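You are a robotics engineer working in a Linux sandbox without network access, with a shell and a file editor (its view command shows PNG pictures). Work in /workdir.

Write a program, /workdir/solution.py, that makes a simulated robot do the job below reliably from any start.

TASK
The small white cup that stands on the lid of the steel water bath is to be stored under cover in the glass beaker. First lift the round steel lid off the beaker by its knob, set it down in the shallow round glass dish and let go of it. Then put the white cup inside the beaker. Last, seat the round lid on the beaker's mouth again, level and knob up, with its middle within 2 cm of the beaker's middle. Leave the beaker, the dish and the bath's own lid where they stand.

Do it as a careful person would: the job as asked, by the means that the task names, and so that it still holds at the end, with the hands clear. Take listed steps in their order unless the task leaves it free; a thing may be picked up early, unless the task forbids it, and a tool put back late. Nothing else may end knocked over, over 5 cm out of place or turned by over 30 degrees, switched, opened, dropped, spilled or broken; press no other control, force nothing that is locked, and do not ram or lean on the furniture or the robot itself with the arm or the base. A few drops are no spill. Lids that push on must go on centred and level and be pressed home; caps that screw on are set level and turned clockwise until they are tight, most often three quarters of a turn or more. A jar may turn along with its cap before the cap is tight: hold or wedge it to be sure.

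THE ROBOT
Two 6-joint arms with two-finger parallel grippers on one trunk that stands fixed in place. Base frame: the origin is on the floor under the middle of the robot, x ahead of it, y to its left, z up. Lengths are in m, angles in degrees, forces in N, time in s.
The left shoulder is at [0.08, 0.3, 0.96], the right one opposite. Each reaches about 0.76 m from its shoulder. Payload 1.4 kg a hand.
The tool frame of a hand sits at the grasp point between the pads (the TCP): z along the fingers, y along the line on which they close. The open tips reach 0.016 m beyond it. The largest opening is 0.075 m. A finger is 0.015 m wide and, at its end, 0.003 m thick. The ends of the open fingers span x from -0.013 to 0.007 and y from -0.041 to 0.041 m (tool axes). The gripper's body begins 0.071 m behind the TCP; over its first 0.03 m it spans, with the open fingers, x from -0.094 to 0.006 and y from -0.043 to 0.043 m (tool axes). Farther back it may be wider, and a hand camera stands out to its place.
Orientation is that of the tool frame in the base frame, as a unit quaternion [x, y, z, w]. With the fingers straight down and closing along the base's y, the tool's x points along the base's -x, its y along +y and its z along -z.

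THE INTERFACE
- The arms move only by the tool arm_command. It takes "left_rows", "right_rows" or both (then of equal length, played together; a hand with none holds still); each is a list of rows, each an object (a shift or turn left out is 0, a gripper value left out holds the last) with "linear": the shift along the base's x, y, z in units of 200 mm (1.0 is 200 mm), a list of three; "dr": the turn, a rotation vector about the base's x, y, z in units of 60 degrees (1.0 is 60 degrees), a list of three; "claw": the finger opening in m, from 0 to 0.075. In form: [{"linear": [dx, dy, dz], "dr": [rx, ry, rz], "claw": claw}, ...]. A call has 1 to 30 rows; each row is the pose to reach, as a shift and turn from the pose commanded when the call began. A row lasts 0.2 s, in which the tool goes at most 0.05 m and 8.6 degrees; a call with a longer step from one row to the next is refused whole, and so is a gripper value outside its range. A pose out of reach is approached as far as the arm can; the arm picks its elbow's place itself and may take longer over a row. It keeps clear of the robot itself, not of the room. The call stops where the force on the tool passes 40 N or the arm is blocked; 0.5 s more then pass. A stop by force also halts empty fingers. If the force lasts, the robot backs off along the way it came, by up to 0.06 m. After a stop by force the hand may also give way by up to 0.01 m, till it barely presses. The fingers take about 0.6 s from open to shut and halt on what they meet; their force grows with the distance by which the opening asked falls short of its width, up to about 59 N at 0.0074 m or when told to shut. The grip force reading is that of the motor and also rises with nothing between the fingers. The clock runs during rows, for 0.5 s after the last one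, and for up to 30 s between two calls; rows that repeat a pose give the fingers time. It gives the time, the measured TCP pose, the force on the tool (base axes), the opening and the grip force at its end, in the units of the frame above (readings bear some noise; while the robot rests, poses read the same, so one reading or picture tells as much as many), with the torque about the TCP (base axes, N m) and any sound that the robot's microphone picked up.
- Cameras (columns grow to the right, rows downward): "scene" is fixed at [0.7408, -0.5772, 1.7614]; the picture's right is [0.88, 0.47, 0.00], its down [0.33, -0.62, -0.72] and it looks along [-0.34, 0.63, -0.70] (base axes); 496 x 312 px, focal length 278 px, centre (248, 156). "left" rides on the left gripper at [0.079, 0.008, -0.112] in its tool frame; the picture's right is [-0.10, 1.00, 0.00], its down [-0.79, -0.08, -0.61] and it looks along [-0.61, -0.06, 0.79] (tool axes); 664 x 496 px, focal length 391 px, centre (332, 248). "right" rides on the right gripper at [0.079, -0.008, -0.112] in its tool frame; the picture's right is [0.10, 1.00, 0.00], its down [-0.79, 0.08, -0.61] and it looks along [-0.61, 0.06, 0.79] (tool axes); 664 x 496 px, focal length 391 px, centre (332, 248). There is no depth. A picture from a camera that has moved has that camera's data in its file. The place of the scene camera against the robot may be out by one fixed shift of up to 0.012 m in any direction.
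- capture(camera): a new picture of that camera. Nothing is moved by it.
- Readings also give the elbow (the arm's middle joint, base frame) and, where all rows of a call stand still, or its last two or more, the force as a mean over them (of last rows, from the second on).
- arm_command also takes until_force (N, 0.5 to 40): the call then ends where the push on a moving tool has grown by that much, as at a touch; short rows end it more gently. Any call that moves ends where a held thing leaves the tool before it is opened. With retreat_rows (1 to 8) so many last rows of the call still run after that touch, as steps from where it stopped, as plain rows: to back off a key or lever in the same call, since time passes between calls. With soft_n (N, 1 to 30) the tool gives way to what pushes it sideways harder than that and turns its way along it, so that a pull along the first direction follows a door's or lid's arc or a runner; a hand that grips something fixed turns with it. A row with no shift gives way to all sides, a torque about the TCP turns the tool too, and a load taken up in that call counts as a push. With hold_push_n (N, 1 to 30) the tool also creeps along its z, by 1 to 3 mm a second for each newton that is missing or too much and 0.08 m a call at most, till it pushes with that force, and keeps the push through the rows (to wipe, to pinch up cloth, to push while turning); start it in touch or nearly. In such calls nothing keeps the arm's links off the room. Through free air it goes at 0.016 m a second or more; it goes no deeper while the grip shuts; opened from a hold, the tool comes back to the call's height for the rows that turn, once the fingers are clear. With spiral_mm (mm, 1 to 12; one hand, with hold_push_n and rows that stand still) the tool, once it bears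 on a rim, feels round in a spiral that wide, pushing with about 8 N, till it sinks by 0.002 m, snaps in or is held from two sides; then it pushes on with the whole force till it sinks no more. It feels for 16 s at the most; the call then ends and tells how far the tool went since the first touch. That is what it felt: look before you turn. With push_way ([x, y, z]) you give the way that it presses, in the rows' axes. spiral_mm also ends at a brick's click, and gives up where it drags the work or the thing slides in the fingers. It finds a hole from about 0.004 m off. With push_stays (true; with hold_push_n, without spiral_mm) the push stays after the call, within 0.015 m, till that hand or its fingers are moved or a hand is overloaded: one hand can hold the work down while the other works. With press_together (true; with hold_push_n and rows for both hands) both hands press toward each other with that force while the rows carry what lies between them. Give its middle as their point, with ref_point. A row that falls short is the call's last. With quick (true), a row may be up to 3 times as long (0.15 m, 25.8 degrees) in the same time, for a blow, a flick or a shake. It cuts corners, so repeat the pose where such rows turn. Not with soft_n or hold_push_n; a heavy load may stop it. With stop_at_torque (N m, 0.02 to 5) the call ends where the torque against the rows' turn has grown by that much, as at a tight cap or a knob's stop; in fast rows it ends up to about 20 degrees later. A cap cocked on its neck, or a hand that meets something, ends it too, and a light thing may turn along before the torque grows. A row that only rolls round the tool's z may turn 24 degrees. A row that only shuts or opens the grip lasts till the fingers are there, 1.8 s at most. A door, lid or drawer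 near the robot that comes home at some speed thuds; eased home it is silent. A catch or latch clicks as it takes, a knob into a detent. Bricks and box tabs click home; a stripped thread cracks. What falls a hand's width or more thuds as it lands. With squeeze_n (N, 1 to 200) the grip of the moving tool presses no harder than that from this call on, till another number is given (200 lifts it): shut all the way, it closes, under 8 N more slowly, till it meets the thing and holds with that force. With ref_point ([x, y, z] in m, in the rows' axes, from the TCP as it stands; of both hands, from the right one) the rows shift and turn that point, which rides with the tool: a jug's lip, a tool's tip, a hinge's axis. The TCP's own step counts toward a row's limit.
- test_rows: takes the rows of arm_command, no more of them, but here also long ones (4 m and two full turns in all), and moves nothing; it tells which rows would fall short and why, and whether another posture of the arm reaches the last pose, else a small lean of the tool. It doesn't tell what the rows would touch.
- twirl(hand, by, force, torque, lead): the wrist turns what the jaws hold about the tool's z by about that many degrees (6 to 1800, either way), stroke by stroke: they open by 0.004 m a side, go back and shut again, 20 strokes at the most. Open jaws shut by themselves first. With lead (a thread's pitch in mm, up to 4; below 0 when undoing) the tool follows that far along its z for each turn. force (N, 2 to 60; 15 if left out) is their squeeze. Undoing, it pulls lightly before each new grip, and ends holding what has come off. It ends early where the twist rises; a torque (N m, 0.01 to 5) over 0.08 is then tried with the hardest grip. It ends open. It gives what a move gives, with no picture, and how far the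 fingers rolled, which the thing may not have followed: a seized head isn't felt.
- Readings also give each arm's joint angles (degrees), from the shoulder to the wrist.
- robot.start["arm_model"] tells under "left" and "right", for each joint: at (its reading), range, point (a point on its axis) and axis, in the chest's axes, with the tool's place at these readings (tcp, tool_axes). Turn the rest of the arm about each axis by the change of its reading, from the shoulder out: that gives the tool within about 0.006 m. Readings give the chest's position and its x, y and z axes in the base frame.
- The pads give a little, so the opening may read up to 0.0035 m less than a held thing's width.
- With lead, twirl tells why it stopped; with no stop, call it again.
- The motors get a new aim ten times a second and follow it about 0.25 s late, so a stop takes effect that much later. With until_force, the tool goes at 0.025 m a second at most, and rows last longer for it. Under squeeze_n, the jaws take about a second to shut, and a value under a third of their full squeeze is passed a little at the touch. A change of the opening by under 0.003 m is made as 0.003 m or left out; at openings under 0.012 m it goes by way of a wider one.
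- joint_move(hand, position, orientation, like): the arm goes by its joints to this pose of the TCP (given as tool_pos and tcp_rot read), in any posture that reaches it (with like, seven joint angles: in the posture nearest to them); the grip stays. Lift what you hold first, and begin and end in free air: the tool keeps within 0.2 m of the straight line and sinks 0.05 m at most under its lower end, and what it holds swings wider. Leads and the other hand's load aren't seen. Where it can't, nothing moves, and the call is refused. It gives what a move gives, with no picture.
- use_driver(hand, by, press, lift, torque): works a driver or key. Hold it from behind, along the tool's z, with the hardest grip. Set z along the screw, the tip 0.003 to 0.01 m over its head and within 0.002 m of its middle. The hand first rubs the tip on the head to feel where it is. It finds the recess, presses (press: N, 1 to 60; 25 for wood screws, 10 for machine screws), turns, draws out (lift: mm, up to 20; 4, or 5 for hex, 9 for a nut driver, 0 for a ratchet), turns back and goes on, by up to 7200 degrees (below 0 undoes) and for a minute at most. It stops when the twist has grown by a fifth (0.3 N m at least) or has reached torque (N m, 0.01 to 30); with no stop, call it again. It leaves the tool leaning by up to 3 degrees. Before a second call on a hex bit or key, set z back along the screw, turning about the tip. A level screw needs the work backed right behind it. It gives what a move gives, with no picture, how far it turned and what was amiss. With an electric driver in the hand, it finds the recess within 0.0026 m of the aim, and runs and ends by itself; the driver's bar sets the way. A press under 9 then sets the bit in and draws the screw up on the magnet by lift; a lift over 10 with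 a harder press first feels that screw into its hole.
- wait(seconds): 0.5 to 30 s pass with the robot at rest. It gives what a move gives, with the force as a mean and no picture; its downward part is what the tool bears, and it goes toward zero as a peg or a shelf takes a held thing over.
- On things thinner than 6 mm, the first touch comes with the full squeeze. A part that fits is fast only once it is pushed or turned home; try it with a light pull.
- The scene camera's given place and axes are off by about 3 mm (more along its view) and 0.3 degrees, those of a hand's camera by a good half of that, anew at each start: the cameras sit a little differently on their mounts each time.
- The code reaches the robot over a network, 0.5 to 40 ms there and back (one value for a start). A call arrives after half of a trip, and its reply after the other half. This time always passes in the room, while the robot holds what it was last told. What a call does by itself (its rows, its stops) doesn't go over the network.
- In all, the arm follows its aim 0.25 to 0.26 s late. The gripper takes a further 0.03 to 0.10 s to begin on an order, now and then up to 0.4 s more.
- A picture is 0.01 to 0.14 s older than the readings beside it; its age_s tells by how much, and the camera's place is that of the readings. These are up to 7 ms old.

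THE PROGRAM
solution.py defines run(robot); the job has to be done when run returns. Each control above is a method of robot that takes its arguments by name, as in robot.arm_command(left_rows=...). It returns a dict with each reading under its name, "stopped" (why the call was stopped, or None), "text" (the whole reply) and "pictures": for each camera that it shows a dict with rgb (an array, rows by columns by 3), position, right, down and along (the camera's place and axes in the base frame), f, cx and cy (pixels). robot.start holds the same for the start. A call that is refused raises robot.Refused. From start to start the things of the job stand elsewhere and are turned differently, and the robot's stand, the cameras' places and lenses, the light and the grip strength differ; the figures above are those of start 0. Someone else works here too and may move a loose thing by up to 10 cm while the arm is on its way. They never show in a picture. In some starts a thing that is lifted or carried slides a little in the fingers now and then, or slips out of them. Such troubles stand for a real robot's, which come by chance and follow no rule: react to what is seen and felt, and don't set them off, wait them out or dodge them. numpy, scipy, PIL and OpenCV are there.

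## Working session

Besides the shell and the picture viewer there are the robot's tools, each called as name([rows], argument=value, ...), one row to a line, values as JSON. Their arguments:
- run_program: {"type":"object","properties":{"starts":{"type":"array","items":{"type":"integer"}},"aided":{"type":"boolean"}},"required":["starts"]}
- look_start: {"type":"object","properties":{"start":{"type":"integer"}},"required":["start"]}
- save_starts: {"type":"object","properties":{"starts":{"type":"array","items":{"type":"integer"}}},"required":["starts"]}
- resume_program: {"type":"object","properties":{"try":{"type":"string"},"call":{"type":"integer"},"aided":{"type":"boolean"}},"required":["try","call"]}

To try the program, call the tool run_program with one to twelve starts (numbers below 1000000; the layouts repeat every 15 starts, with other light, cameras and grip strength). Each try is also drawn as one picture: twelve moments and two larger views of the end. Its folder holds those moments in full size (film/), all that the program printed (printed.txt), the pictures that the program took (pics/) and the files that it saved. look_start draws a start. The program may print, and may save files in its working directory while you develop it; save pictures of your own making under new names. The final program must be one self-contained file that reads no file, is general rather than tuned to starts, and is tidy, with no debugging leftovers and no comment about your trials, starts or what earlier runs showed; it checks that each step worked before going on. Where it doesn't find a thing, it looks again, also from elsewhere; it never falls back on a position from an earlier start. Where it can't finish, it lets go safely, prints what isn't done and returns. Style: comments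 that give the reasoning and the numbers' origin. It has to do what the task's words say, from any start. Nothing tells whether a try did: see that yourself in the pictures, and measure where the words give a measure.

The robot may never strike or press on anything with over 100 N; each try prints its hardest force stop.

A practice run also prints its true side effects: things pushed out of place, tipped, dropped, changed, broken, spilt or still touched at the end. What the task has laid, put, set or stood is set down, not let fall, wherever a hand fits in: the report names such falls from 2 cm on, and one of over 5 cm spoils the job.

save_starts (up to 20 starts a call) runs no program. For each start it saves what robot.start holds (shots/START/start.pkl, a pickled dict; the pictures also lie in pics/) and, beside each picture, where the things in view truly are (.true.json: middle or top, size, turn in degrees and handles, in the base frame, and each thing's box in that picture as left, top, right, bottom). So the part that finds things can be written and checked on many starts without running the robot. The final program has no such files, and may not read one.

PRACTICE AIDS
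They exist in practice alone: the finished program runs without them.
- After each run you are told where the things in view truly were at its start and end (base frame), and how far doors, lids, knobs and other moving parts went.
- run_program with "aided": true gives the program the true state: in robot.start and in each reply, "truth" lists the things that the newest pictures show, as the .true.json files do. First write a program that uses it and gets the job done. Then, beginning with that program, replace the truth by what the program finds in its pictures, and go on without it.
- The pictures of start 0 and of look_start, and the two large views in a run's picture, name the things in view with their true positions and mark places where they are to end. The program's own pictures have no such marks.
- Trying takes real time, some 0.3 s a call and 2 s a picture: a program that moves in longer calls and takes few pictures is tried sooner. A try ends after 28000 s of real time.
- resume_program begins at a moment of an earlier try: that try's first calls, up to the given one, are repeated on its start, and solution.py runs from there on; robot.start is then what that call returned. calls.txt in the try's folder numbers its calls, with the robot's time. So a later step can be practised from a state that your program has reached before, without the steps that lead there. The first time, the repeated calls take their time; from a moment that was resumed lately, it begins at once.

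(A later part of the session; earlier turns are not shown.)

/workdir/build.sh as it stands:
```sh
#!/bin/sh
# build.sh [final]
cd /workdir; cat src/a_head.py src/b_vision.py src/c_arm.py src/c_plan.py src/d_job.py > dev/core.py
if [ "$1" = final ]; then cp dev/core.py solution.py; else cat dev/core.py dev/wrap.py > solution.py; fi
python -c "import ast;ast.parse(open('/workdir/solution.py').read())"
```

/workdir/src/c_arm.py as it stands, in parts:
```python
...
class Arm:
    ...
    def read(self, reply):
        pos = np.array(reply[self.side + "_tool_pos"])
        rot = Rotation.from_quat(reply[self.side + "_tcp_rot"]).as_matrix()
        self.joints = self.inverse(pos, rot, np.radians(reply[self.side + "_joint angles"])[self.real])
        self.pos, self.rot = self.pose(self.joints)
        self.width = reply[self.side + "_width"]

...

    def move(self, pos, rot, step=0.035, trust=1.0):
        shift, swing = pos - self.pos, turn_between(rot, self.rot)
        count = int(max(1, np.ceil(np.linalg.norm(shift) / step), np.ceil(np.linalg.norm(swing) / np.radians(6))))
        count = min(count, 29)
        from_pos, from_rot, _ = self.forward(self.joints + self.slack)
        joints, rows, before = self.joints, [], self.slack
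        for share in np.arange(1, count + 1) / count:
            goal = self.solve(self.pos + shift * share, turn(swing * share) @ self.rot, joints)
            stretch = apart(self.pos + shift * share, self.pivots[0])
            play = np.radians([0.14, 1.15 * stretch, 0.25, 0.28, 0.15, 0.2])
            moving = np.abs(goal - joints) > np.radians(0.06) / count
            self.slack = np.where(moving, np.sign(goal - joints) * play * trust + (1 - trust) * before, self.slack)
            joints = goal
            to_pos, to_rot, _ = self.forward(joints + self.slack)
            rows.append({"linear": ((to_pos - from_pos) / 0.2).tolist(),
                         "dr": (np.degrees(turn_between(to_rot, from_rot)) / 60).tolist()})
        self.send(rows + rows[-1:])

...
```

```bash
cd /workdir && cat src/d_job.py dev/wrap.py
```

```text
Guise = namedtuple("Guise", "outline height least")
COVERED = Guise(COVERED_BEAKER, BEAKER_RIM, 0.2)
UNCOVERED = Guise(BEAKER, BEAKER_RIM, 0.3)
EMPTY_DISH = Guise(DISH, DISH_RIM, 0.22)
LOW_LID = Guise(LID, GLASS_FLOOR, 0.24)
HIGH_CUP = Guise(CUP_FROM_SIDE, BATH_TOP, 0.27)
LOW_CUP = Guise(CUP_FROM_ABOVE, BENCH, 0.3)

KNOB_HOLD = np.array([-0.001, 0.0, 0.0095])
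COLLAR_HOLD = np.array([-0.002, 0.0, 0.0056])
TRAVEL = 1.055


class Thing:
    def __init__(self, name, *guises):
        self.name, self.guises, self.guise, self.place = name, guises, guises[0], None

    def spot(self, view):
        outline, height, least = self.guise
        place, score = view.track(outline, self.place, height)
        if score < least + 0.05:
            wide = view.search(outline, height, lambda places: apart(places, self.place) < 0.13)
            place, score = max((place, score), wide, key=lambda found: found[1])
        if score < least:
            self.place = None
            raise Trouble("the %s is not where it was" % self.name)
        moved, self.place = np.linalg.norm(place - self.place), place
        if moved > 0.025:
            raise Trouble("the %s has been moved" % self.name)
        return moved

    def seek(self, views, guises):
        def in_room(places):
            return (places[:, 0] > 0.28) & (places[:, 0] < 0.75) & (np.abs(places[:, 1]) < 0.65)

        best = 0.0
        for view in views:
            for guise in guises:
                place, score = view.search(guise.outline, guise.height, in_room)
                if score - guise.least > best:
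                    best, self.guise, self.place = score - guise.least, guise, place
            if best > 0.1:
                break
        return best > 0


class Job:
    def __init__(self, robot):
        self.left, self.right = Arm(robot, "left"), Arm(robot, "right")
        self.beaker, self.dish = Thing("beaker", UNCOVERED), Thing("dish", EMPTY_DISH)
        self.lid, self.cup = Thing("lid", COVERED, LOW_LID), Thing("cup", HIGH_CUP, LOW_CUP)

    def bench_shots(self):
        arm = self.right
        for yaw, height, pitch in ((20, 1.18, 40), (-20, 1.18, 40), (-20, 1.11, 25), (20, 1.11, 25)):
            arm.travel(at_height(arm.pivots[0], height) + 0.3 * heading(yaw), Stance(yaw, pitch), TCP, TRAVEL)
            yield arm.shoot()

    def bath_shots(self):
        arm = self.left
        for x, y, z, yaw in ((0.33, 0.26, 1.3, -15), (0.4, 0.33, 1.28, 5)):
            arm.go(np.array([x, y, z]), Stance(yaw, 60))
            yield arm.shoot()

    def prepare(self):
        left, right = self.left, self.right
        for arm in (right, left):
            arm.go(np.array([min(arm.pos[0], 0.285), arm.pos[1], 1.03]))
        shots = [right.shoot(), *self.bench_shots()]
        right.calibrate(shots)
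        views = [right.view(shot) for shot in shots]
        self.edge = views[0].bench_edge()
        self.lid.seek(views[1:], [COVERED])
        self.dish.seek(views[::-1], [EMPTY_DISH])
        shots = [left.shoot()]
        left.go(np.array([0.27, 0.3, 1.15]), Stance(0, 45))
        shots += [left.shoot(), *self.bath_shots()]
        left.calibrate(shots)
        fits = [left.view(shot).fit_handle(np.array([0.57, 0.3, BATH_TOP]), [0.1, 0.2, 0.012]) for shot in shots[2:]]
        self.handle, score = max(fits, key=lambda found: found[1])
        if score < 0.1:
            raise Trouble("the handle of the bath's lid is not found")

    def locate(self, thing):
        if thing.place is None:
            low = [guise for guise in thing.guises if guise is not HIGH_CUP]
            if not thing.seek(map(self.right.view, self.bench_shots()), low):
                raise Trouble("the %s is not found" % thing.name)
        return thing.place

    def approach(self, arm, thing, stance, hold, offset, stages):
        for back, up, tolerance in stages:
            for _ in range(3):
                point = thing.place + offset + up * UP - back * heading(stance.yaw)
                (arm.go if tolerance > 0.005 else arm.settle)(point, stance, hold)
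                if thing.spot(arm.look()) < tolerance:
                    break

    def take_lid(self, target):
        arm, lid = self.right, self.lid
        knob = KNOB_HEIGHT * UP
        arm.release(0.05)
        stance = Stance(arm.azimuth(self.locate(lid)) / 2, 32)
        stance = arm.reachable([at_height(place, BEAKER_RIM + 0.025) + knob for place in (lid.place, self.locate(target))],
                               stance, KNOB_HOLD)
        arm.travel(lid.place + knob + 0.04 * UP - 0.03 * heading(stance.yaw), stance, KNOB_HOLD, TRAVEL)
        lid.spot(arm.look())
        self.approach(arm, lid, stance, KNOB_HOLD, knob, [(0, 0, 0.003)])
        if lid.guise is COVERED:
            self.beaker.place = lid.place
        arm.seize(lid, 25, 0.016, 0.023)
        arm.carry(lid.place + 0.025 * UP, step=0.01)

    def move_lid(self, target, sink, guise):
        arm, lid = self.right, self.lid
        if not arm.load:
            self.take_lid(target)
        stance = arm.stance._replace(yaw=arm.azimuth(self.locate(target)) / 2)
        arm.travel(target.place + 0.025 * UP, stance, arm.load.foot, BEAKER_RIM + 0.025)
        target.spot(arm.look_past_load(LID, KNOB_HEIGHT))
        arm.settle(target.place + 0.008 * UP, stance, arm.load.foot)
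        arm.carry(target.place - sink * UP, stance, step=0.004)
        lid.guise, lid.place = guise, target.place - sink * UP
        arm.release(0.04)
        arm.go(arm.pos + 0.04 * UP - 0.03 * heading(stance.yaw), step=0.015)
        lid.spot(arm.look())
        arm.go(at_height(arm.pos, max(TRAVEL, arm.pos[2])))

    def look_over_bath(self, point, stance, hold, doubt):
        self.left.go(point, stance, hold)
        view = self.left.look()
        foot, score = view.fit_handle(self.handle, doubt)
        if score < 0.08:
            raise Trouble("the handle of the bath's lid is not made out")
        self.handle, moved = foot, foot - self.handle
        return view, moved

    def find_cup_on_bath(self):
        def on_lid(places):
            return (np.abs(places - self.handle - [0.01, -0.06, 0])[:, :2] < [0.105, 0.13]).all(1)

        for offset, yaw in (([-0.085, -0.02, 0.055], 0), ([-0.085, 0.04, 0.055], -30), ([-0.12, -0.07, 0.07], 0)):
            view, _ = self.look_over_bath(self.handle + offset, Stance(yaw, 60), TIP_HOLD, [0.024, 0.016, 0.012])
            place, score = view.search(CUP_FROM_SIDE, self.handle[2], on_lid)
            if score > HIGH_CUP.least:
                self.cup.place = at_height(place, self.handle[2])
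                return True
        return False

    def aim_at_cup(self):
        arm, cup = self.left, self.cup
        plan = Planner(arm, self.handle, cup.place).plan()
        for _ in range(3):
            yaw, pitch, roll = plan.stance
            point = at_height(cup.place + plan.start - 0.085 * heading(yaw), self.handle[2] + 0.045)
            point[0] = min(point[0], self.handle[0] - 0.04)
            stance = Stance(yaw, min(pitch, 60 + roll / 5), roll)
            view, moved = self.look_over_bath(point, stance, plan.hold, [0.008] * 3)
            cup.place = cup.place + moved
            cup.spot(view)
            cup.place[2] = self.handle[2]
            plan = Planner(arm, self.handle, cup.place).plan()
            if abs(plan.stance.yaw - yaw) < 20 and abs(plan.stance.roll - roll) < 40:
                break
        return plan

    def reach_for_cup(self):
        arm, cup = self.left, self.cup
        stance, width, hold, start, way, stroke, room = self.aim_at_cup()
        _note('plan', (cup.place - self.handle + [-.024, -.035, 0]).round(3), stance, width, start, way, stroke, room)
        if room < -0.004:
            raise Trouble("the hand does not fit in to the cup")
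        point = cup.place + start
        arm.release(width)
        try:
            for share in (1, 0.5, 0.2, 0):
                arm.settle(point + share * way, stance, hold)
            if stroke is None:
                arm.seize(cup, 8, 0.024, 0.032)
                point = point + 0.004 * UP
            else:
                point = point + stroke
            arm.settle(point, stance, hold)
        finally:
            if stroke is None and not arm.load:
                arm.release(width)
            for offset in (0.3 * way, way, way + PORCH):
                arm.go(point + offset, stance, hold, step=0.015)

    def set_cup_down(self):
        arm, cup = self.left, self.cup
        foot = arm.at(arm.load.foot)
        arm.carry(np.array([min(foot[0], self.edge + 0.08), foot[1], foot[2]]))
        spots = grid([self.edge + 0.05], np.arange(-0.02, 0.101, 0.01), [BENCH])
        room = np.minimum(apart(spots, self.beaker.place), apart(spots, self.dish.place))
        spot = spots[np.argmax(np.minimum(room, 0.15))]
        stance = arm.stance._replace(yaw=-20)
        arm.carry(spot + 0.12 * UP, stance)
        arm.carry(spot + 0.015 * UP, stance)
        arm.carry(spot - 0.002 * UP, stance, step=0.004)
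        arm.release(0.05)
        cup.guise, cup.place = LOW_CUP, spot
        arm.go(arm.pos + 0.1 * UP - 0.03 * heading(stance.yaw), step=0.02)

    def fetch_cup(self):
        arm, cup = self.left, self.cup
        for _ in range(8):
            if arm.load or cup.guise is not HIGH_CUP:
                break
            if self.find_cup_on_bath():
                self.reach_for_cup()
            else:
                cup.guise, cup.place = LOW_CUP, None
        if arm.load:
            self.set_cup_down()
        if cup.guise is HIGH_CUP:
            raise Trouble("the cup is still behind the handle")
        arm.go(np.array([0.27, 0.3, 1.15]), Stance(0, 45))
        self.locate(cup)

    def pinch_cup(self):
        arm, cup, beaker = self.right, self.cup, self.beaker
        pitch = max(arm.reachable([point], Stance(yaw, 19), TIP_HOLD).pitch for point, yaw in
                    ((cup.place + 0.03 * UP, 10), (self.locate(beaker) - 0.035 * UP, arm.azimuth(beaker.place) / 2)))
        self.pinch = stance = Stance(10, pitch)
        offset = turn([0, 0, np.radians(stance.yaw)]) @ [-0.004, 0.0115, CUP_HEIGHT - 0.0065]
        arm.release(0.019)
        arm.travel(cup.place + offset + 0.05 * UP - 0.03 * heading(stance.yaw), stance, TIP_HOLD, TRAVEL)
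        cup.spot(arm.look())
        self.approach(arm, cup, stance, TIP_HOLD, offset, [(0, 0.016, 0.002)])
        arm.go(cup.place + offset + 0.003 * UP, stance, TIP_HOLD, step=0.004)
        arm.settle(cup.place + offset, stance, TIP_HOLD)
        arm.seize(cup, 8, 0.0036, 0.012, shut=0.003)
        arm.carry(cup.place + 0.02 * UP, stance, step=0.008)

    def stow_cup(self):
        arm, beaker = self.right, self.beaker
        if not arm.load:
            self.fetch_cup()
            self.pinch_cup()
        stance = self.pinch._replace(yaw=arm.azimuth(self.locate(beaker)) / 2)
        arm.travel(beaker.place + 0.018 * UP, stance, arm.load.foot, BEAKER_RIM + 0.022)
        beaker.spot(arm.look_past_load(CUP_FROM_ABOVE, CUP_HEIGHT))
        opening = max(arm.width + 0.005, 0.012)
        foot = self.lowest_release(stance, opening)
        arm.settle(at_height(foot, beaker.place[2] - 0.015), stance, arm.load.foot)
        arm.carry(foot, stance, step=0.005)
        arm.release(opening)
        arm.go(arm.pos + 0.03 * UP, stance, step=0.006)
        arm.go(at_height(arm.pos, 1.04), stance)
        arm.look()

    def lowest_release(self, stance, opening):
        rot, rim, load = attitude(stance), self.beaker.place, self.right.load
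        ring = arc(CUP_RADIUS, 0, 0, 360, EDGE, 24)[:, :3] + rot @ load.axis * CUP_HEIGHT
        outline = np.vstack([FINGER_ROOT[:1], FINGER, FINGER_ROOT[1:]]) + [0, opening / 2, 0]
        outline = np.linspace(outline[:-1], outline[1:], 30).reshape(-1, 3)
        fingers = (np.vstack([outline, outline * [1, -1, 1]]) - load.foot) @ rot.T
        for depth in np.arange(0.065, 0.04, -0.001):
            inside = np.vstack([ring, fingers[fingers[:, 2] < depth]])[:, :2]
            middle, radius = cv2.minEnclosingCircle(np.float32(1000 * inside))
            if radius / 1000 < BEAKER_BORE - 0.0035:
                break
        return rim - [middle[0] / 1000, middle[1] / 1000, depth]


def attempt(step, *arguments):
    for tries_left in reversed(range(4)):
        try:
            return step(*arguments)
        except Trouble as trouble:
            print(trouble)
            if not tries_left:
                raise


def run(robot):
    job = Job(robot)
    try:
        job.prepare()
        job.beaker.place = job.lid.place
        attempt(job.move_lid, job.dish, DISH_RIM - GLASS_FLOOR, LOW_LID)
        attempt(job.stow_cup)
        attempt(job.move_lid, job.beaker, 0.0, COVERED)
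    except Trouble as trouble:
        print("gave up")

# ---- development wrapper ----
import pickle as _pk, traceback as _tb, sys as _sys, time as _time
_LOG=[]; _TRUTH={}; _CLOCK=[0]
def _note(*a): _LOG.append(('note',_CLOCK[0],' '.join(str(np.round(x,4).tolist()) if isinstance(x,(np.ndarray,float,np.floating)) else str(x) for x in a)))
class _Proxy:
    def __init__(s,r):
        s._r=r; s.start=r.start; s.Refused=r.Refused; s._n=0; s._t(r.start); _LOG.append(('start',r.start))
    def _t(s,rep):
        for t in rep.get('truth') or []: _TRUTH[t['name']]=t
    def __getattr__(s,k):
        f=getattr(s._r,k)
        def g(**kw):
            rep=f(**kw); s._n+=1; s._t(rep); _CLOCK[0]=rep.get('clock',_CLOCK[0])
            _LOG.append(('call',s._n,k,kw,{a:b for a,b in rep.items() if a!='pictures'})); return rep
        return g
def _caller(n=2):
    f=_sys._getframe(n); o=[]
    while f and len(o)<3:
        if not f.f_code.co_name.startswith(('_','<')): o.append(f.f_code.co_name)
        f=f.f_back
    return '<'.join(o)
def _patch():
    v0=View.__init__
    def _init(s,*a):
        v0(s,*a); s.n=len(_LOG); _LOG.append(('view',s.n,a,dict(_TRUTH),_caller(),_CLOCK[0]))
    View.__init__=_init
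    def _name(o): return [k for k,v in globals().items() if v is o][0]
    for nm in ('search','track','fit_held'):
        def mk(nm,f):
            def _g(s,o,*a,**k):
                r=f(s,o,*a,**k); _LOG.append((nm,s.n,_name(o),[x for x in a if not callable(x)],r,_caller())); return r
            return _g
        setattr(View,nm,mk(nm,getattr(View,nm)))
    h0=View.fit_handle
    def _fh(s,near,span):
        r=h0(s,near,span); _LOG.append(('fit_handle',s.n,'HANDLE',[near],r,_caller())); return r
    View.fit_handle=_fh
    m0=Arm.move
    def _move(s,pos,rot=None,*a,**k):
        R=s.rot if rot is None else rot
        try: m0(s,pos,rot,*a,**k)
        finally: _LOG.append(('move',s.side,np.array(pos),R,s.pos,s.rot,s.joints,s.width,_caller(),dict(_TRUTH)))
    Arm.move=_move
    b0=View.bench_edge
    def _be(s):
        r=b0(s); _note('edge',r); return r
    View.bench_edge=_be
    c0=Arm.calibrate
    def _cal(s,shots):
        e=s.eye; c0(s,shots); _note('calib',s.side,np.degrees(s.offset[3:]).round(2),(s.eye-e)*1e3)
    Arm.calibrate=_cal
    t0=Trouble.__init__
    def _ti(s,*a): Exception.__init__(s,*a); _note('TROUBLE',*a,_caller())
    Trouble.__init__=_ti
_run=run
def run(robot):
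    _patch()
    try: _run(_Proxy(robot))
    finally: _pk.dump(_LOG,open('log.pkl','wb'))
```

```bash
cd /workdir && python - <<'E'
import re
p='src/c_arm.py'; s=open(p).read()
s=s.replace("def move(self, pos, rot, step=0.035, trust=1.0):","def move(self, pos, rot, step=0.035):")
s=s.replace("joints, rows, before = self.joints, [], self.slack","joints, rows = self.joints, []")
s=s.replace("np.sign(goal - joints) * play * trust + (1 - trust) * before","np.sign(goal - joints) * play")
open(p,'w').write(s)
E
./build.sh && cat dev/lv.py && cat dev/pinch.py && ls
```

```text
"""lv.py run [from_clock [to_clock]] [-m] [-p]: text log; -p draws detections into dev/a.png, -f full views"""
import pickle,sys,numpy as np
np.set_printoptions(precision=1,suppress=True,linewidth=220,floatmode='fixed')
exec(open('/workdir/dev/core.py').read())
def label(im,t,row=0): cv2.putText(im,t,(3,14+15*row),0,0.45,(0,0,0),3); cv2.putText(im,t,(3,14+15*row),0,0.45,(0,255,255),1); return im
def sheet(ims,cols,f='/workdir/dev/a.png'):
    ims=list(ims)
    while len(ims)%cols: ims.append(ims[0]*0)
    cv2.imwrite(f,np.vstack([np.hstack(ims[i:i+cols]) for i in range(0,len(ims),cols)]))
def overlay(args,outl,place,axis=UP,S=260):
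    v=View(*args); F=v.facing(place[None],axis)[0]; uv=v.project(place+outl[:,:3]@F); c=(uv.max(0)+uv.min(0))/2; half=(uv.max(0)-uv.min(0)).max()*0.75
    k=S/2/half; M=np.array([[-k,0,S/2+c[0]*k],[0,-k,S/2+c[1]*k]])
    o=cv2.warpAffine(np.ascontiguousarray(args[0]['rgb'][...,::-1]),M,(S,S),flags=cv2.INTER_CUBIC)
    for p in uv@M[:,:2].T+M[:,2]: cv2.circle(o,(int(p[0]*16),int(p[1]*16)),16,(0,0,255),-1,cv2.LINE_AA,4)
    return o
NAME={'COVERED_BEAKER':('plug',0),'LID':('plug',0),'BEAKER':('lab beaker',1),'DISH':('petri dish',1),'CUP':('small white cup',0),'CUP_FROM_SIDE':('small white cup',0),'CUP_FROM_ABOVE':('small white cup',0)}
def true(tr,o):
    n,i=NAME.get(o,(None,0))
    if n not in tr: return None
    return np.r_[tr[n]['centre'][:2],tr[n]['foot_top_z'][i]]
def mm(v): return str(np.round(np.array(v)*1e3,1).tolist()).replace(' ','')
def load(run): return pickle.load(open(f'/workdir/runs/{run}/log.pkl','rb'))
if __name__=='__main__':
    A=[a for a in sys.argv[1:] if a[0]!='-']; O=[a for a in sys.argv[1:] if a[0]=='-']
    L=load(A[0]); t0=float(A[1]) if len(A)>1 else 0; t1=float(A[2]) if len(A)>2 else 1e9
    clock=0; ims=[]; full=[]; n=0
    for e in L:
        if e[0]=='call': clock=e[4].get('clock',clock); n=e[1]
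        if not t0<=clock<=t1: continue
        if e[0]=='note': print(f'{clock:.0f}s #{n}',e[2])
        elif e[0]=='call' and e[2]!='capture':
            rows=e[3].get('left_rows') or e[3].get('right_rows'); h='left' if 'left_rows' in e[3] else 'right'
            if rows and 'claw' in rows[0] and '-q' not in O: print(f'{clock:.0f}s #{n} {h} claw',rows[0]['claw'],'->',e[4][h+'_width'],e[4][h+'_gripper_force'])
            if e[4].get('stopped'): print(f'{clock:.0f}s #{n} STOP',e[4]['stopped'])
            snd=[l for l in e[4].get('text','').split('\n') if 'sound' in l.lower() or 'heard' in l.lower()]
            if snd: print(f'{clock:.0f}s #{n}',snd)
        elif e[0]=='move' and '-m' in O: print(f'{clock:.0f}s #{n} {e[1][0]} to',mm(e[2]),'err',mm(e[4]-e[2]),'p%.0f'%np.degrees(np.arccos(-e[3][2,2])),'w%.1f'%(e[7]*1e3),e[8].split('<')[-1])
        elif e[0]=='view' and '-f' in O:
            full.append(label(cv2.resize(np.ascontiguousarray(e[2][0]['rgb'][::-1,::-1,::-1]),None,fx=.6,fy=.6,interpolation=cv2.INTER_AREA),f'{clock:.0f}s #{n} '+e[4].split('<')[-1]))
        elif e[0]=='fit_handle':
            v=L[e[1]]; r=e[4]; t=true(v[3],'CUP'); c0=globals().get('c0',t)
            if '-q' not in O: print(f'{clock:.0f}s #{n} handle {r[1]:.2f} chg',mm(r[0]-e[3][0]),*(['err',mm(r[0]-c0-[-.024,-.035,0]),'true cup',mm(t-c0),v[3]['small white cup']['tilt']] if t is not None else []))
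        elif e[0] in('search','track','fit_held'):
            v=L[e[1]]; r=e[4]; t=true(v[3],e[2])
            if r[0] is None: print(f'{clock:.0f}s',e[0],e[2],'none'); continue
            x=''
            if e[0]=='fit_held': x=' tilt '+str(np.degrees(r[1][:2]).round(1))+' slid '+mm(r[0]-e[3][0])
            if e[0]=='track': x=' chg '+mm(r[0]-e[3][0])
            if '-q' not in O: print(f'{clock:.0f}s #{n} {e[0]} {e[2][:7]} {r[-1]:.2f}',('err '+mm(r[0]-t) if t is not None else 'at '+mm(r[0]))+x)
            if '-p' in O: ims.append(label(overlay(v[2],globals()[e[2]],r[0],r[1] if e[0]=='fit_held' else UP),f'{clock:.0f}s {e[0]} {r[-1]:.2f}'))
    if ims: sheet(ims,6)
    if full: sheet(full,4,'/workdir/dev/b.png')
import sys,glob; runs=sys.argv[1:]; sys.argv=sys.argv[:1]
exec(open('/workdir/dev/lv.py').read().split("if __name__")[0])
for run in [r.split('/')[-1] for p in runs for r in sorted(glob.glob('/workdir/runs/'+p+'*'))]:
    try: L=load(run)
    except Exception: continue
    mv=None; o=''
    for i,e in enumerate(L):
        if e[0]=='move' and e[1]=='right': mv=e
        if e[0]=='track' and e[2][:3]=='CUP': est=e[4][0]
        if e[0]=='call' and 'right_rows' in e[3] and e[3].get('squeeze_n',25)<20:
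            nxt=[x[4]['right_gripper_force'] for x in L[i:] if x[0]=='call' and x[2]=='arm_command'][:4]
            tip=mv[4]+mv[5]@TIP_HOLD
            o+=' | w %.1f F %s p%.0f tip-cup %s'%(e[4]['right_width']*1e3,nxt,np.degrees(np.arccos(-mv[5][2,2])),mm(tip-est))
        if e[0]=='fit_held' and e[2][:3]=='CUP':
            tip=mv[4]+mv[5]@TIP_HOLD; o+=' held %s tilt %s'%(mm(tip-e[4][0]),np.degrees(e[4][1][:2]).round())
    if o: print(run,o)
build.sh
dev
pics
runs
shots
solution.py
src
start0
```

run_program(starts=[8,35,45,53,54,19], aided=true)

```text
start 8: the program ran to its end; ended at 166 s after 126 calls; force stops 0; side effects: none; picture: runs/017_start8/film.png
truly, at the start (base frame, m): plug middle [0.519, -0.132, 1.008], turned -120.0 degrees; petri dish middle [0.579, -0.313, 0.907], turned -53.0 degrees; small white cup middle [0.619, 0.335, 1.198], turned -90.0 degrees; lab beaker middle [0.52, -0.13, 0.947], turned -120.0 degrees; air pump middle [0.483, 0.504, 0.949], turned -15.0 degrees; air pump knob middle [0.468, 0.503, 1.004], turned to 0.0 degrees (shut 0.0, open 270.0)
truly, at the end (base frame, m): plug middle [0.522, -0.134, 1.008], turned -120.0 degrees; petri dish middle [0.58, -0.315, 0.907], turned -53.0 degrees; small white cup middle [0.527, -0.143, 0.915], turned -81.0 degrees; lab beaker middle [0.522, -0.132, 0.947], turned -121.0 degrees; air pump knob middle [0.468, 0.503, 1.004], turned to 0.0 degrees (shut 0.0, open 270.0); steel bath lid middle [0.615, 0.16, 1.207], turned -90.0 degrees; warming bath return hose middle [0.723, 0.03, 1.283]; air pump middle [0.483, 0.504, 0.949], turned -15.0 degrees; rotameter valve middle [0.61, 0.403, 1.288], turned to 0.0 degrees (shut 0.0, open 270.0)
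truly, parts that move: air pump knob turns from 0 (shut) to 270 (open) degrees: 0 at the start, 0 to 0 on the way, 0 at the end; rotameter valve turns from 0 (shut) to 270 (open) degrees: 0 at the start, 0 to 0 on the way, 0 at the end; upper boss thumb screw turns from 0 (shut) to 180 (open) degrees: -0 at the start, -0 to -0 on the way, -0 at the end; centre boss thumb screw turns from 0 (shut) to 180 (open) degrees: -0 at the start, -0 to -0 on the way, -0 at the end; upper boss wing screw turns from 0 (shut) to 180 (open) degrees: 0 at the start, 0 to 0 on the way, 0 at the end; lower boss thumb screw turns from 0 (shut) to 180 (open) degrees: -0 at the start, -0 to -0 on the way, -0 at the end; lower boss wing screw turns from 0 (shut) to 180 (open) degrees: 0 at the start, 0 to 0 on the way, 0 at the end; centre boss wing screw turns from 0 (shut) to 180 (open) degrees: 0 at the start, 0 to 0 on the way, 0 at the end

start 35: the program ran to its end; ended at 121 s after 86 calls; force stops 0; side effects: none; picture: runs/017_start35/film.png
truly, at the start (base frame, m): plug middle [0.527, -0.103, 1.008], turned 127.0 degrees; petri dish middle [0.392, -0.236, 0.907], turned 23.0 degrees; small white cup middle [0.569, 0.435, 1.198], turned -90.0 degrees; lab beaker middle [0.528, -0.104, 0.947], turned 127.0 degrees; steel bath lid middle [0.565, 0.26, 1.207], turned -90.0 degrees; air pump middle [0.433, 0.604, 0.949], turned -15.0 degrees; rotameter valve middle [0.56, 0.503, 1.288], turned to 0.0 degrees (shut 0.0, open 270.0)
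truly, at the end (base frame, m): plug middle [0.394, -0.234, 0.917], turned 121.0 degrees; petri dish middle [0.392, -0.236, 0.907], turned 22.0 degrees; small white cup middle [0.41, -0.036, 0.911], turned -84.0 degrees; lab beaker middle [0.528, -0.104, 0.947], turned 127.0 degrees; steel bath lid middle [0.565, 0.26, 1.207], turned -90.0 degrees; rotameter valve middle [0.56, 0.503, 1.288], turned to 0.0 degrees (shut 0.0, open 270.0); air pump middle [0.433, 0.604, 0.949], turned -15.0 degrees
truly, parts that move: rotameter valve turns from 0 (shut) to 270 (open) degrees: 0 at the start, 0 to 0 on the way, 0 at the end; warming bath switch turns from -10 (shut) to 10 (open) degrees: 10 at the start, 10 to 10 on the way, 10 at the end; lower boss wing screw turns from 0 (shut) to 180 (open) degrees: 0 at the start, 0 to 0 on the way, 0 at the end; lower boss thumb screw turns from 0 (shut) to 180 (open) degrees: -0 at the start, -0 to -0 on the way, -0 at the end; warming bath temperature knob turns from 0 (shut) to 270 (open) degrees: 98 at the start, 98 to 98 on the way, 98 at the end; centre boss thumb screw turns from 0 (shut) to 180 (open) degrees: -0 at the start, -0 to -0 on the way, -0 at the end; upper boss thumb screw turns from 0 (shut) to 180 (open) degrees: -0 at the start, -0 to -0 on the way, -0 at the end; centre boss wing screw turns from 0 (shut) to 180 (open) degrees: 0 at the start, 0 to 0 on the way, 0 at the end
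the cup is not where it was
the cup is not where it was
the cup is not where it was
the cup has been moved
gave up

start 45: the program ran to its end; ended at 159 s after 119 calls; force stops 0; side effects: none; picture: runs/017_start45/film.png
truly, at the start (base frame, m): plug middle [0.593, -0.172, 1.008], turned -115.0 degrees; petri dish middle [0.447, -0.264, 0.907], turned 127.0 degrees; small white cup middle [0.619, 0.335, 1.198], turned -90.0 degrees; lab beaker middle [0.594, -0.17, 0.947], turned -115.0 degrees; air pump middle [0.483, 0.504, 0.949], turned -15.0 degrees; air pump knob middle [0.468, 0.503, 1.004], turned to 0.0 degrees (shut 0.0, open 270.0); outer rig lead middle [0.384, 0.697, 0.781]
truly, at the end (base frame, m): plug middle [0.591, -0.173, 1.008], turned -115.0 degrees; petri dish middle [0.448, -0.266, 0.907], turned 127.0 degrees; small white cup middle [0.605, -0.182, 0.915], turned -82.0 degrees; lab beaker middle [0.594, -0.171, 0.947], turned -116.0 degrees; air pump knob middle [0.468, 0.503, 1.004], turned to 0.0 degrees (shut 0.0, open 270.0); warming bath return hose middle [0.723, 0.03, 1.283]; air pump middle [0.483, 0.504, 0.949], turned -15.0 degrees; steel bath lid middle [0.615, 0.16, 1.207], turned -90.0 degrees; rotameter valve middle [0.61, 0.403, 1.288], turned to 0.0 degrees (shut 0.0, open 270.0); warming bath cord middle [0.942, -0.183, 1.148]; warming bath switch middle [0.802, 0.154, 1.231], turned to 10.0 degrees (shut -10.0, open 10.0)
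truly, parts that move: air pump knob turns from 0 (shut) to 270 (open) degrees: 0 at the start, 0 to 0 on the way, 0 at the end; rotameter valve turns from 0 (shut) to 270 (open) degrees: 0 at the start, 0 to 0 on the way, 0 at the end; centre boss thumb screw turns from 0 (shut) to 180 (open) degrees: -0 at the start, -0 to -0 on the way, -0 at the end; upper boss thumb screw turns from 0 (shut) to 180 (open) degrees: -0 at the start, -0 to -0 on the way, -0 at the end; lower boss thumb screw turns from 0 (shut) to 180 (open) degrees: -0 at the start, -0 to -0 on the way, -0 at the end; lower boss wing screw turns from 0 (shut) to 180 (open) degrees: 0 at the start, 0 to 0 on the way, 0 at the end; upper boss wing screw turns from 0 (shut) to 180 (open) degrees: 0 at the start, 0 to 0 on the way, 0 at the end; centre boss wing screw turns from 0 (shut) to 180 (open) degrees: 0 at the start, 0 to 0 on the way, 0 at the end

start 53: the program ran to its end; ended at 156 s after 114 calls; force stops 0; side effects: none; picture: runs/017_start53/film.png
truly, at the start (base frame, m): plug middle [0.519, -0.132, 1.008], turned -120.0 degrees; petri dish middle [0.579, -0.313, 0.907], turned -53.0 degrees; small white cup middle [0.619, 0.335, 1.198], turned -90.0 degrees; lab beaker middle [0.52, -0.13, 0.947], turned -120.0 degrees; air pump middle [0.483, 0.504, 0.949], turned -15.0 degrees; outer rig lead middle [0.384, 0.697, 0.781]
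truly, at the end (base frame, m): plug middle [0.524, -0.131, 1.008], turned -120.0 degrees; petri dish middle [0.579, -0.314, 0.907], turned -53.0 degrees; small white cup middle [0.526, -0.141, 0.915], turned -76.0 degrees; lab beaker middle [0.523, -0.13, 0.947], turned -119.0 degrees; steel bath lid middle [0.615, 0.16, 1.207], turned -90.0 degrees; warming bath return hose middle [0.723, 0.03, 1.283]; rotameter valve middle [0.61, 0.403, 1.288], turned to 0.0 degrees (shut 0.0, open 270.0)
truly, parts that move: rotameter valve turns from 0 (shut) to 270 (open) degrees: 0 at the start, 0 to 0 on the way, 0 at the end; air pump knob turns from 0 (shut) to 270 (open) degrees: 0 at the start, 0 to 0 on the way, 0 at the end; centre boss thumb screw turns from 0 (shut) to 180 (open) degrees: -0 at the start, -0 to -0 on the way, -0 at the end; upper boss thumb screw turns from 0 (shut) to 180 (open) degrees: -0 at the start, -0 to -0 on the way, -0 at the end; upper boss wing screw turns from 0 (shut) to 180 (open) degrees: 0 at the start, 0 to 0 on the way, 0 at the end; lower boss thumb screw turns from 0 (shut) to 180 (open) degrees: -0 at the start, -0 to -0 on the way, -0 at the end; lower boss wing screw turns from 0 (shut) to 180 (open) degrees: 0 at the start, 0 to 0 on the way, 0 at the end; centre boss wing screw turns from 0 (shut) to 180 (open) degrees: 0 at the start, 0 to 0 on the way, 0 at the end

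start 54: the program ran to its end; ended at 152 s after 114 calls; force stops 0; side effects: none; picture: runs/017_start54/film.png
truly, at the start (base frame, m): plug middle [0.504, -0.114, 1.008], turned 4.0 degrees; petri dish middle [0.384, -0.216, 0.907], turned -41.0 degrees; small white cup middle [0.569, 0.385, 1.198], turned -90.0 degrees; lab beaker middle [0.502, -0.114, 0.947], turned 4.0 degrees; steel bath lid middle [0.565, 0.21, 1.207], turned -90.0 degrees; air pump middle [0.433, 0.554, 0.949], turned -15.0 degrees; rotameter valve middle [0.56, 0.453, 1.288], turned to 0.0 degrees (shut 0.0, open 270.0)
truly, at the end (base frame, m): plug middle [0.503, -0.114, 1.008], turned 4.0 degrees; petri dish middle [0.384, -0.215, 0.907], turned -41.0 degrees; small white cup middle [0.509, -0.127, 0.915], turned -113.0 degrees; lab beaker middle [0.502, -0.114, 0.947], turned 4.0 degrees; steel bath lid middle [0.565, 0.21, 1.207], turned -90.0 degrees; warming bath return hose middle [0.673, 0.08, 1.283]; rotameter valve middle [0.56, 0.453, 1.288], turned to 0.0 degrees (shut 0.0, open 270.0); air pump middle [0.433, 0.554, 0.949], turned -15.0 degrees; warming bath cord middle [0.892, -0.133, 1.148]
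truly, parts that move: rotameter valve turns from 0 (shut) to 270 (open) degrees: 0 at the start, 0 to 0 on the way, 0 at the end; air pump knob turns from 0 (shut) to 270 (open) degrees: 0 at the start, 0 to 0 on the way, 0 at the end; centre boss thumb screw turns from 0 (shut) to 180 (open) degrees: -0 at the start, -0 to -0 on the way, -0 at the end; warming bath switch turns from -10 (shut) to 10 (open) degrees: 10 at the start, 10 to 10 on the way, 10 at the end; lower boss wing screw turns from 0 (shut) to 180 (open) degrees: 0 at the start, 0 to 0 on the way, 0 at the end; lower boss thumb screw turns from 0 (shut) to 180 (open) degrees: -0 at the start, -0 to -0 on the way, -0 at the end; warming bath temperature knob turns from 0 (shut) to 270 (open) degrees: 98 at the start, 98 to 98 on the way, 98 at the end; upper boss thumb screw turns from 0 (shut) to 180 (open) degrees: -0 at the start, -0 to -0 on the way, -0 at the end

start 19: the program ran to its end; ended at 191 s after 138 calls; force stops 0; side effects: beaker tipped; beaker was pushed out of place; sk sink drain1 plug is still touched; beaker was dropped, not set down; picture: runs/017_start19/film.png
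truly, at the start (base frame, m): plug middle [0.516, -0.089, 1.008], turned 9.0 degrees; petri dish middle [0.373, -0.208, 0.907], turned -36.0 degrees; small white cup middle [0.569, 0.385, 1.198], turned -90.0 degrees; lab beaker middle [0.514, -0.089, 0.947], turned 9.0 degrees; steel bath lid middle [0.565, 0.21, 1.207], turned -90.0 degrees; air pump middle [0.433, 0.554, 0.949], turned -15.0 degrees; rotameter valve middle [0.56, 0.453, 1.288], turned to 0.0 degrees (shut 0.0, open 270.0)
truly, at the end (base frame, m): plug middle [0.345, -0.192, 1.097], turned 16.0 degrees; petri dish middle [0.378, -0.206, 0.907], turned -36.0 degrees; small white cup middle [0.545, -0.396, 0.917], turned -122.0 degrees; lab beaker middle [0.502, -0.399, 0.936], turned 88.0 degrees; steel bath lid middle [0.565, 0.21, 1.207], turned -90.0 degrees; air pump knob middle [0.418, 0.553, 1.004], turned to 0.0 degrees (shut 0.0, open 270.0); rotameter valve middle [0.56, 0.453, 1.288], turned to 0.0 degrees (shut 0.0, open 270.0); air pump middle [0.433, 0.554, 0.949], turned -15.0 degrees
truly, parts that move: rotameter valve turns from 0 (shut) to 270 (open) degrees: 0 at the start, 0 to 0 on the way, 0 at the end; air pump knob turns from 0 (shut) to 270 (open) degrees: 0 at the start, 0 to 0 on the way, 0 at the end; warming bath switch turns from -10 (shut) to 10 (open) degrees: 10 at the start, 10 to 10 on the way, 10 at the end; warming bath temperature knob turns from 0 (shut) to 270 (open) degrees: 98 at the start, 98 to 98 on the way, 98 at the end; centre boss thumb screw turns from 0 (shut) to 180 (open) degrees: -0 at the start, -0 to -0 on the way, -0 at the end; lower boss wing screw turns from 0 (shut) to 180 (open) degrees: 0 at the start, 0 to 0 on the way,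 0 at the end; lower boss thumb screw turns from 0 (shut) to 180 (open) degrees: -0 at the start, -0 to -0 on the way, -0 at the end; centre boss wing screw turns from 0 (shut) to 180 (open) degrees: 0 at the start, 0 to 0 on the way, 0 at the end
the lid is not where it was
the lid is not where it was
the beaker is not where it was
the beaker is not found
gave up
```

```bash
cd /workdir && python dev/pinch.py 017; python dev/lv.py 017_start35 60 -p -f; cp dev/a.png dev/a35.png; cp dev/b.png dev/b35.png; echo; python dev/lv.py 017_start19 100 -p -f -m
```

```text
017_start19  | w 6.3 F [7.1, 7.1, 6.9, 6.5] p20 tip-cup [-6.1,11.1,13.8] held [-6.9,8.1,10.1] tilt [-9.0 -8.0]
017_start45  | w 6.0 F [10.7, 10.3, 11.0, 10.4] p30 tip-cup [-5.4,10.2,14.5] held [0.5,10.6,10.9] tilt [-4.0 -1.0]
017_start53  | w 6.1 F [7.4, 7.7, 7.9, 7.2] p19 tip-cup [-6.6,9.7,13.6] held [-5.1,9.5,8.9] tilt [-7.0 -4.0]
017_start54  | w 6.2 F [20.4, 20.3, 20.4, 20.9] p19 tip-cup [-6.9,11.0,14.2] held [-4.8,9.0,6.9] tilt [-5.0 -4.0]
017_start8  | w 6.3 F [12.0, 12.0, 11.6, 11.4] p19 tip-cup [-4.8,11.6,13.4] held [-6.1,10.3,8.9] tilt [-9.0 -2.0]
62s #46 handle 0.19 chg [0.1,1.7,-1.1] err [-3.1,0.0,-1.3] true cup [0.0,0.0,0.0] 0
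62s #46 track CUP_FRO 0.20 err [-3.4,-2.2,0.8] chg [-3.3,0.5,2.1]
62s #46 search CUP_FRO 0.20 err [-3.2,-2.3,0.8]
62s #46 TROUBLE the cup is not where it was spot<aim_at_cup<reach_for_cup
64s #48 handle 0.21 chg [0.4,-4.4,1.1] err [-2.6,-4.3,-0.2] true cup [0.0,0.0,0.0] 0
64s #48 search CUP_FRO 0.39 err [1.5,-6.7,1.4]
68s #50 handle 0.25 chg [0.9,2.3,-0.2] err [-1.8,-2.0,-0.4] true cup [0.0,0.0,0.0] 0
68s #50 track CUP_FRO 0.23 err [-3.4,-2.6,1.2] chg [-5.8,1.8,1.6]
68s #50 search CUP_FRO 0.25 err [-98.3,-4.8,0.7]
68s #50 TROUBLE the cup is not where it was spot<aim_at_cup<reach_for_cup
70s #52 handle 0.20 chg [-1.8,-2.4,1.0] err [-3.6,-4.4,0.6] true cup [0.0,0.0,0.0] 0
70s #52 search CUP_FRO 0.43 err [-0.6,-7.0,1.0]
74s #54 handle 0.22 chg [2.5,2.3,-2.5] err [-1.1,-2.2,-1.9] true cup [0.0,0.0,0.0] 0
74s #54 track CUP_FRO 0.24 err [-0.8,-3.2,2.2] chg [-2.8,1.5,4.0]
74s #54 search CUP_FRO 0.12 err [27.2,93.6,-0.3]
74s #54 TROUBLE the cup is not where it was spot<aim_at_cup<reach_for_cup
77s #56 handle 0.21 chg [-2.2,-2.4,2.0] err [-3.3,-4.5,0.2] true cup [0.0,0.0,0.0] 0
77s #56 search CUP_FRO 0.39 err [2.7,-7.1,1.3]
80s #58 handle 0.22 chg [3.4,0.8,-0.6] err [0.2,-3.8,-0.5] true cup [0.0,0.0,0.0] 0
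80s #58 track CUP_FRO 0.37 err [1.7,-5.4,-0.5] chg [-4.4,0.9,0.0]
80s #58 plan [0.002, -0.002, 0.0] Stance(yaw=np.int64(-27), pitch=np.int64(84), roll=np.int64(4)) 0.037 [0.0027, -0.0014, 0.011] [-0.0802, 0.0409, 0.08] None 0.0116
82s #59 left claw 0.037 -> 0.037 0.1
93s #67 left claw 0.0 -> 0.029 10.0
110s #78 left claw 0.05 -> 0.0499 0.1
116s #81 right claw 0.019 -> 0.0205 0.1
121s #86 track CUP_FRO -0.04 err [-58.9,1.4,-1.1] chg [-13.9,-13.6,-1.1]
121s #86 search CUP_FRO 0.52 err [5.4,-0.7,-2.9]
121s #86 TROUBLE the cup has been moved spot<pinch_cup<stow_cup

100s #71 r to [337.6,-214.0,1072.0] err [0.8,-0.5,-0.6] p32 w20.3 pinch_cup
102s #72 r to [328.0,-14.7,1072.4] err [-0.9,-1.7,1.0] p22 w20.3 pinch_cup
103s #73 r to [328.6,-14.6,981.9] err [2.7,2.3,0.7] p20 w20.3 pinch_cup
103s #74 track CUP_FRO 0.62 err [2.5,-1.9,-1.0] chg [4.5,4.1,-1.0]
105s #75 r to [362.6,-5.2,946.8] err [-2.7,-2.7,-1.3] p20 w20.3 approach
106s #76 r to [362.6,-5.2,946.8] err [-0.2,0.6,0.4] p20 w20.3 approach
106s #77 track CUP_FRO 0.61 err [1.4,-2.0,-0.8] chg [-1.1,-0.2,0.2]
108s #78 r to [361.5,-5.4,934.1] err [1.1,1.2,0.1] p20 w20.3 stow_cup
109s #79 r to [361.5,-5.4,931.1] err [-0.2,0.5,-0.7] p20 w20.3 pinch_cup
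110s #80 right claw 0.003 -> 0.0063 7.1
112s #81 r to [361.3,-5.0,950.3] err [-0.6,-0.4,-2.8] p20 w6.1 pinch_cup
113s #82 r to [360.7,-5.4,1048.1] err [1.5,-0.1,1.7] p20 w6.1 stow_cup
114s #83 r to [360.2,-81.8,1048.1] err [1.2,-0.0,1.1] p20 w6.1 stow_cup
117s #84 r to [505.2,-82.8,1044.1] err [-0.4,-0.2,2.4] p29 w6.1 stow_cup
117s #85 fit_held CUP_FRO 0.60 err [0.3,-2.5,6.3] tilt [-8.8 -8.0] slid [-1.7,2.3,2.9]
117s #85 track BEAKER 0.52 err [1.9,-3.3,2.0] chg [-0.5,0.3,0.9]
119s #86 r to [515.1,-92.5,1009.7] err [-2.7,0.5,-3.7] p24 w6.1 stow_cup
120s #87 r to [515.1,-92.5,1009.7] err [-0.3,0.6,1.2] p24 w6.1 stow_cup
122s #88 r to [517.0,-92.1,968.0] err [1.2,-0.4,-6.8] p20 w5.9 stow_cup
124s #89 right claw 0.012 -> 0.0079 0.1
126s #90 r to [517.7,-91.6,991.2] err [-1.2,-1.0,-4.6] p22 w8.1 attempt
128s #91 r to [516.5,-92.6,1040.0] err [2.6,0.1,3.6] p29 w8.1 attempt
133s #93 right claw 0.05 -> 0.0103 0.0
134s #94 r to [517.8,-92.8,1062.4] err [0.2,0.2,-4.5] p33 w10.3 take_lid
136s #95 r to [338.6,-92.4,1062.5] err [-1.9,0.9,4.8] p32 w10.4 take_lid
138s #96 r to [338.6,-213.7,1062.5] err [1.3,-1.4,1.0] p32 w10.4 take_lid
139s #97 r to [338.6,-213.7,973.5] err [5.1,1.4,13.3] p32 w10.6 take_lid
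139s #98 track LID 0.19 err [0.8,2.2,-3.6] chg [4.7,4.8,-3.5]
139s #98 search LID 0.19 err [0.7,2.4,-3.6]
139s #98 TROUBLE the lid is not where it was spot<take_lid<move_lid
140s #99 right claw 0.05 -> 0.0106 0.0
142s #100 r to [342.0,-197.4,1180.0] err [-6.2,-2.8,-16.4] p40 w10.8 bench_shots
142s #101 search COVERED 0.08 err [136.8,76.1,91.1]
142s #101 search LID 0.22 err [246.0,117.5,-0.2]
146s #102 r to [342.0,-402.6,1180.0] err [1.7,0.1,2.8] p40 w11.0 bench_shots
146s #103 search COVERED 0.09 err [202.9,-284.0,89.3]
146s #103 search LID 0.22 err [318.2,-321.2,-0.4]
148s #104 ['heard: thud']
148s #104 r to [342.0,-402.6,1110.0] err [-4.1,2.8,-0.5] p25 w49.9 bench_shots
148s #105 search COVERED 0.34 err [13.4,-191.6,97.7]
148s #105 search LID 0.20 err [5.0,-192.0,-1.3]
150s #106 r to [356.8,-392.5,1071.1] err [3.0,-1.2,2.3] p33 w49.9 take_lid
150s #107 track COVERED 0.13 err [17.3,-180.3,87.8] chg [3.9,11.3,-9.9]
150s #107 search COVERED 0.13 err [17.1,-180.3,88.0]
150s #107 TROUBLE the lid is not where it was spot<take_lid<move_lid
152s #108 right claw 0.05 -> 0.0499 0.1
154s #109 r to [342.0,-393.3,1073.2] err [1.3,-1.0,0.5] p40 w49.9 bench_shots
156s #110 r to [342.0,-197.4,1180.0] err [0.8,0.6,-3.5] p40 w49.9 bench_shots
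156s #111 search COVERED 0.07 err [-17.0,102.9,90.5]
156s #111 search LID 0.10 err [202.1,726.1,-0.8]
158s #112 r to [342.0,-402.6,1180.0] err [0.7,-1.1,0.1] p40 w49.9 bench_shots
158s #113 search COVERED 0.18 err [61.9,-183.3,89.4]
158s #113 search LID 0.19 err [169.9,-198.9,-1.5]
161s #114 r to [342.0,-402.6,1110.0] err [-3.0,0.9,1.3] p25 w49.9 bench_shots
161s #115 search COVERED 0.12 err [354.8,-419.1,90.5]
161s #115 search LID 0.14 err [113.4,-205.1,-1.6]
164s #116 r to [342.0,-197.4,1110.0] err [2.3,1.2,2.2] p25 w49.9 bench_shots
164s #117 search COVERED 0.15 err [-49.1,-16.1,89.9]
164s #117 search LID 0.28 err [11.9,8.0,-0.3]
167s #118 r to [355.4,-203.4,973.2] err [-0.3,-0.5,-0.1] p32 w49.9 take_lid
167s #119 track LID 0.40 err [1.3,-1.2,-0.6] chg [-10.6,-9.1,-0.3]
169s #120 r to [374.5,-208.0,932.9] err [-1.2,-1.6,0.6] p32 w49.9 approach
170s #121 r to [374.5,-208.0,932.9] err [-0.7,0.6,-2.0] p32 w49.9 approach
171s #122 r to [374.5,-208.0,932.9] err [-0.9,-0.7,-2.2] p32 w49.9 approach
171s #123 track LID 0.29 err [1.1,-2.2,-0.8] chg [-0.2,-1.0,-0.2]
171s #123 search LID 0.29 err [1.1,-2.2,-0.8]
174s #124 right claw 0.0 -> 0.0194 21.3
176s #125 r to [373.3,-208.8,955.6] err [-1.1,0.3,-1.5] p32 w19.4 take_lid
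177s #126 r to [372.1,-208.6,1047.5] err [0.9,-1.2,1.4] p32 w19.4 move_lid
178s #127 r to [372.2,-93.4,1047.5] err [0.8,1.8,-1.6] p32 w19.4 move_lid
180s #128 r to [509.2,-93.4,1049.4] err [0.1,-2.0,0.7] p32 w19.4 move_lid
180s #129 fit_held LID 0.35 err [1.4,-2.7,-0.1] tilt [0.5 0.1] slid [-0.8,0.6,-1.8]
180s #129 track BEAKER -0.02 err [13.2,309.4,12.0] chg [-0.7,2.7,-4.9]
180s #129 search BEAKER 0.04 err [-41.9,377.3,12.1]
180s #129 TROUBLE the beaker is not where it was spot<move_lid<attempt
182s #130 r to [342.0,-95.4,1055.0] err [1.6,3.1,0.1] p40 w19.4 bench_shots
184s #131 r to [342.0,-197.4,1180.0] err [-0.7,-0.2,-0.6] p40 w19.4 bench_shots
184s #132 search BEAKER -0.00 err [-17.7,62.3,15.6]
187s #133 r to [342.0,-402.6,1180.0] err [-3.1,-3.9,0.9] p40 w19.4 bench_shots
187s #134 search BEAKER 0.02 err [-132.5,-200.2,14.5]
188s #135 r to [342.0,-402.6,1110.0] err [1.7,3.2,0.3] p25 w19.4 bench_shots
188s #136 search BEAKER 0.03 err [145.9,-27.9,15.2]
191s #137 r to [342.0,-197.4,1110.0] err [0.3,1.3,1.4] p25 w19.4 bench_shots
191s #138 search BEAKER 0.02 err [101.5,382.2,14.6]
191s #138 TROUBLE the beaker is not found locate<move_lid<attempt
```

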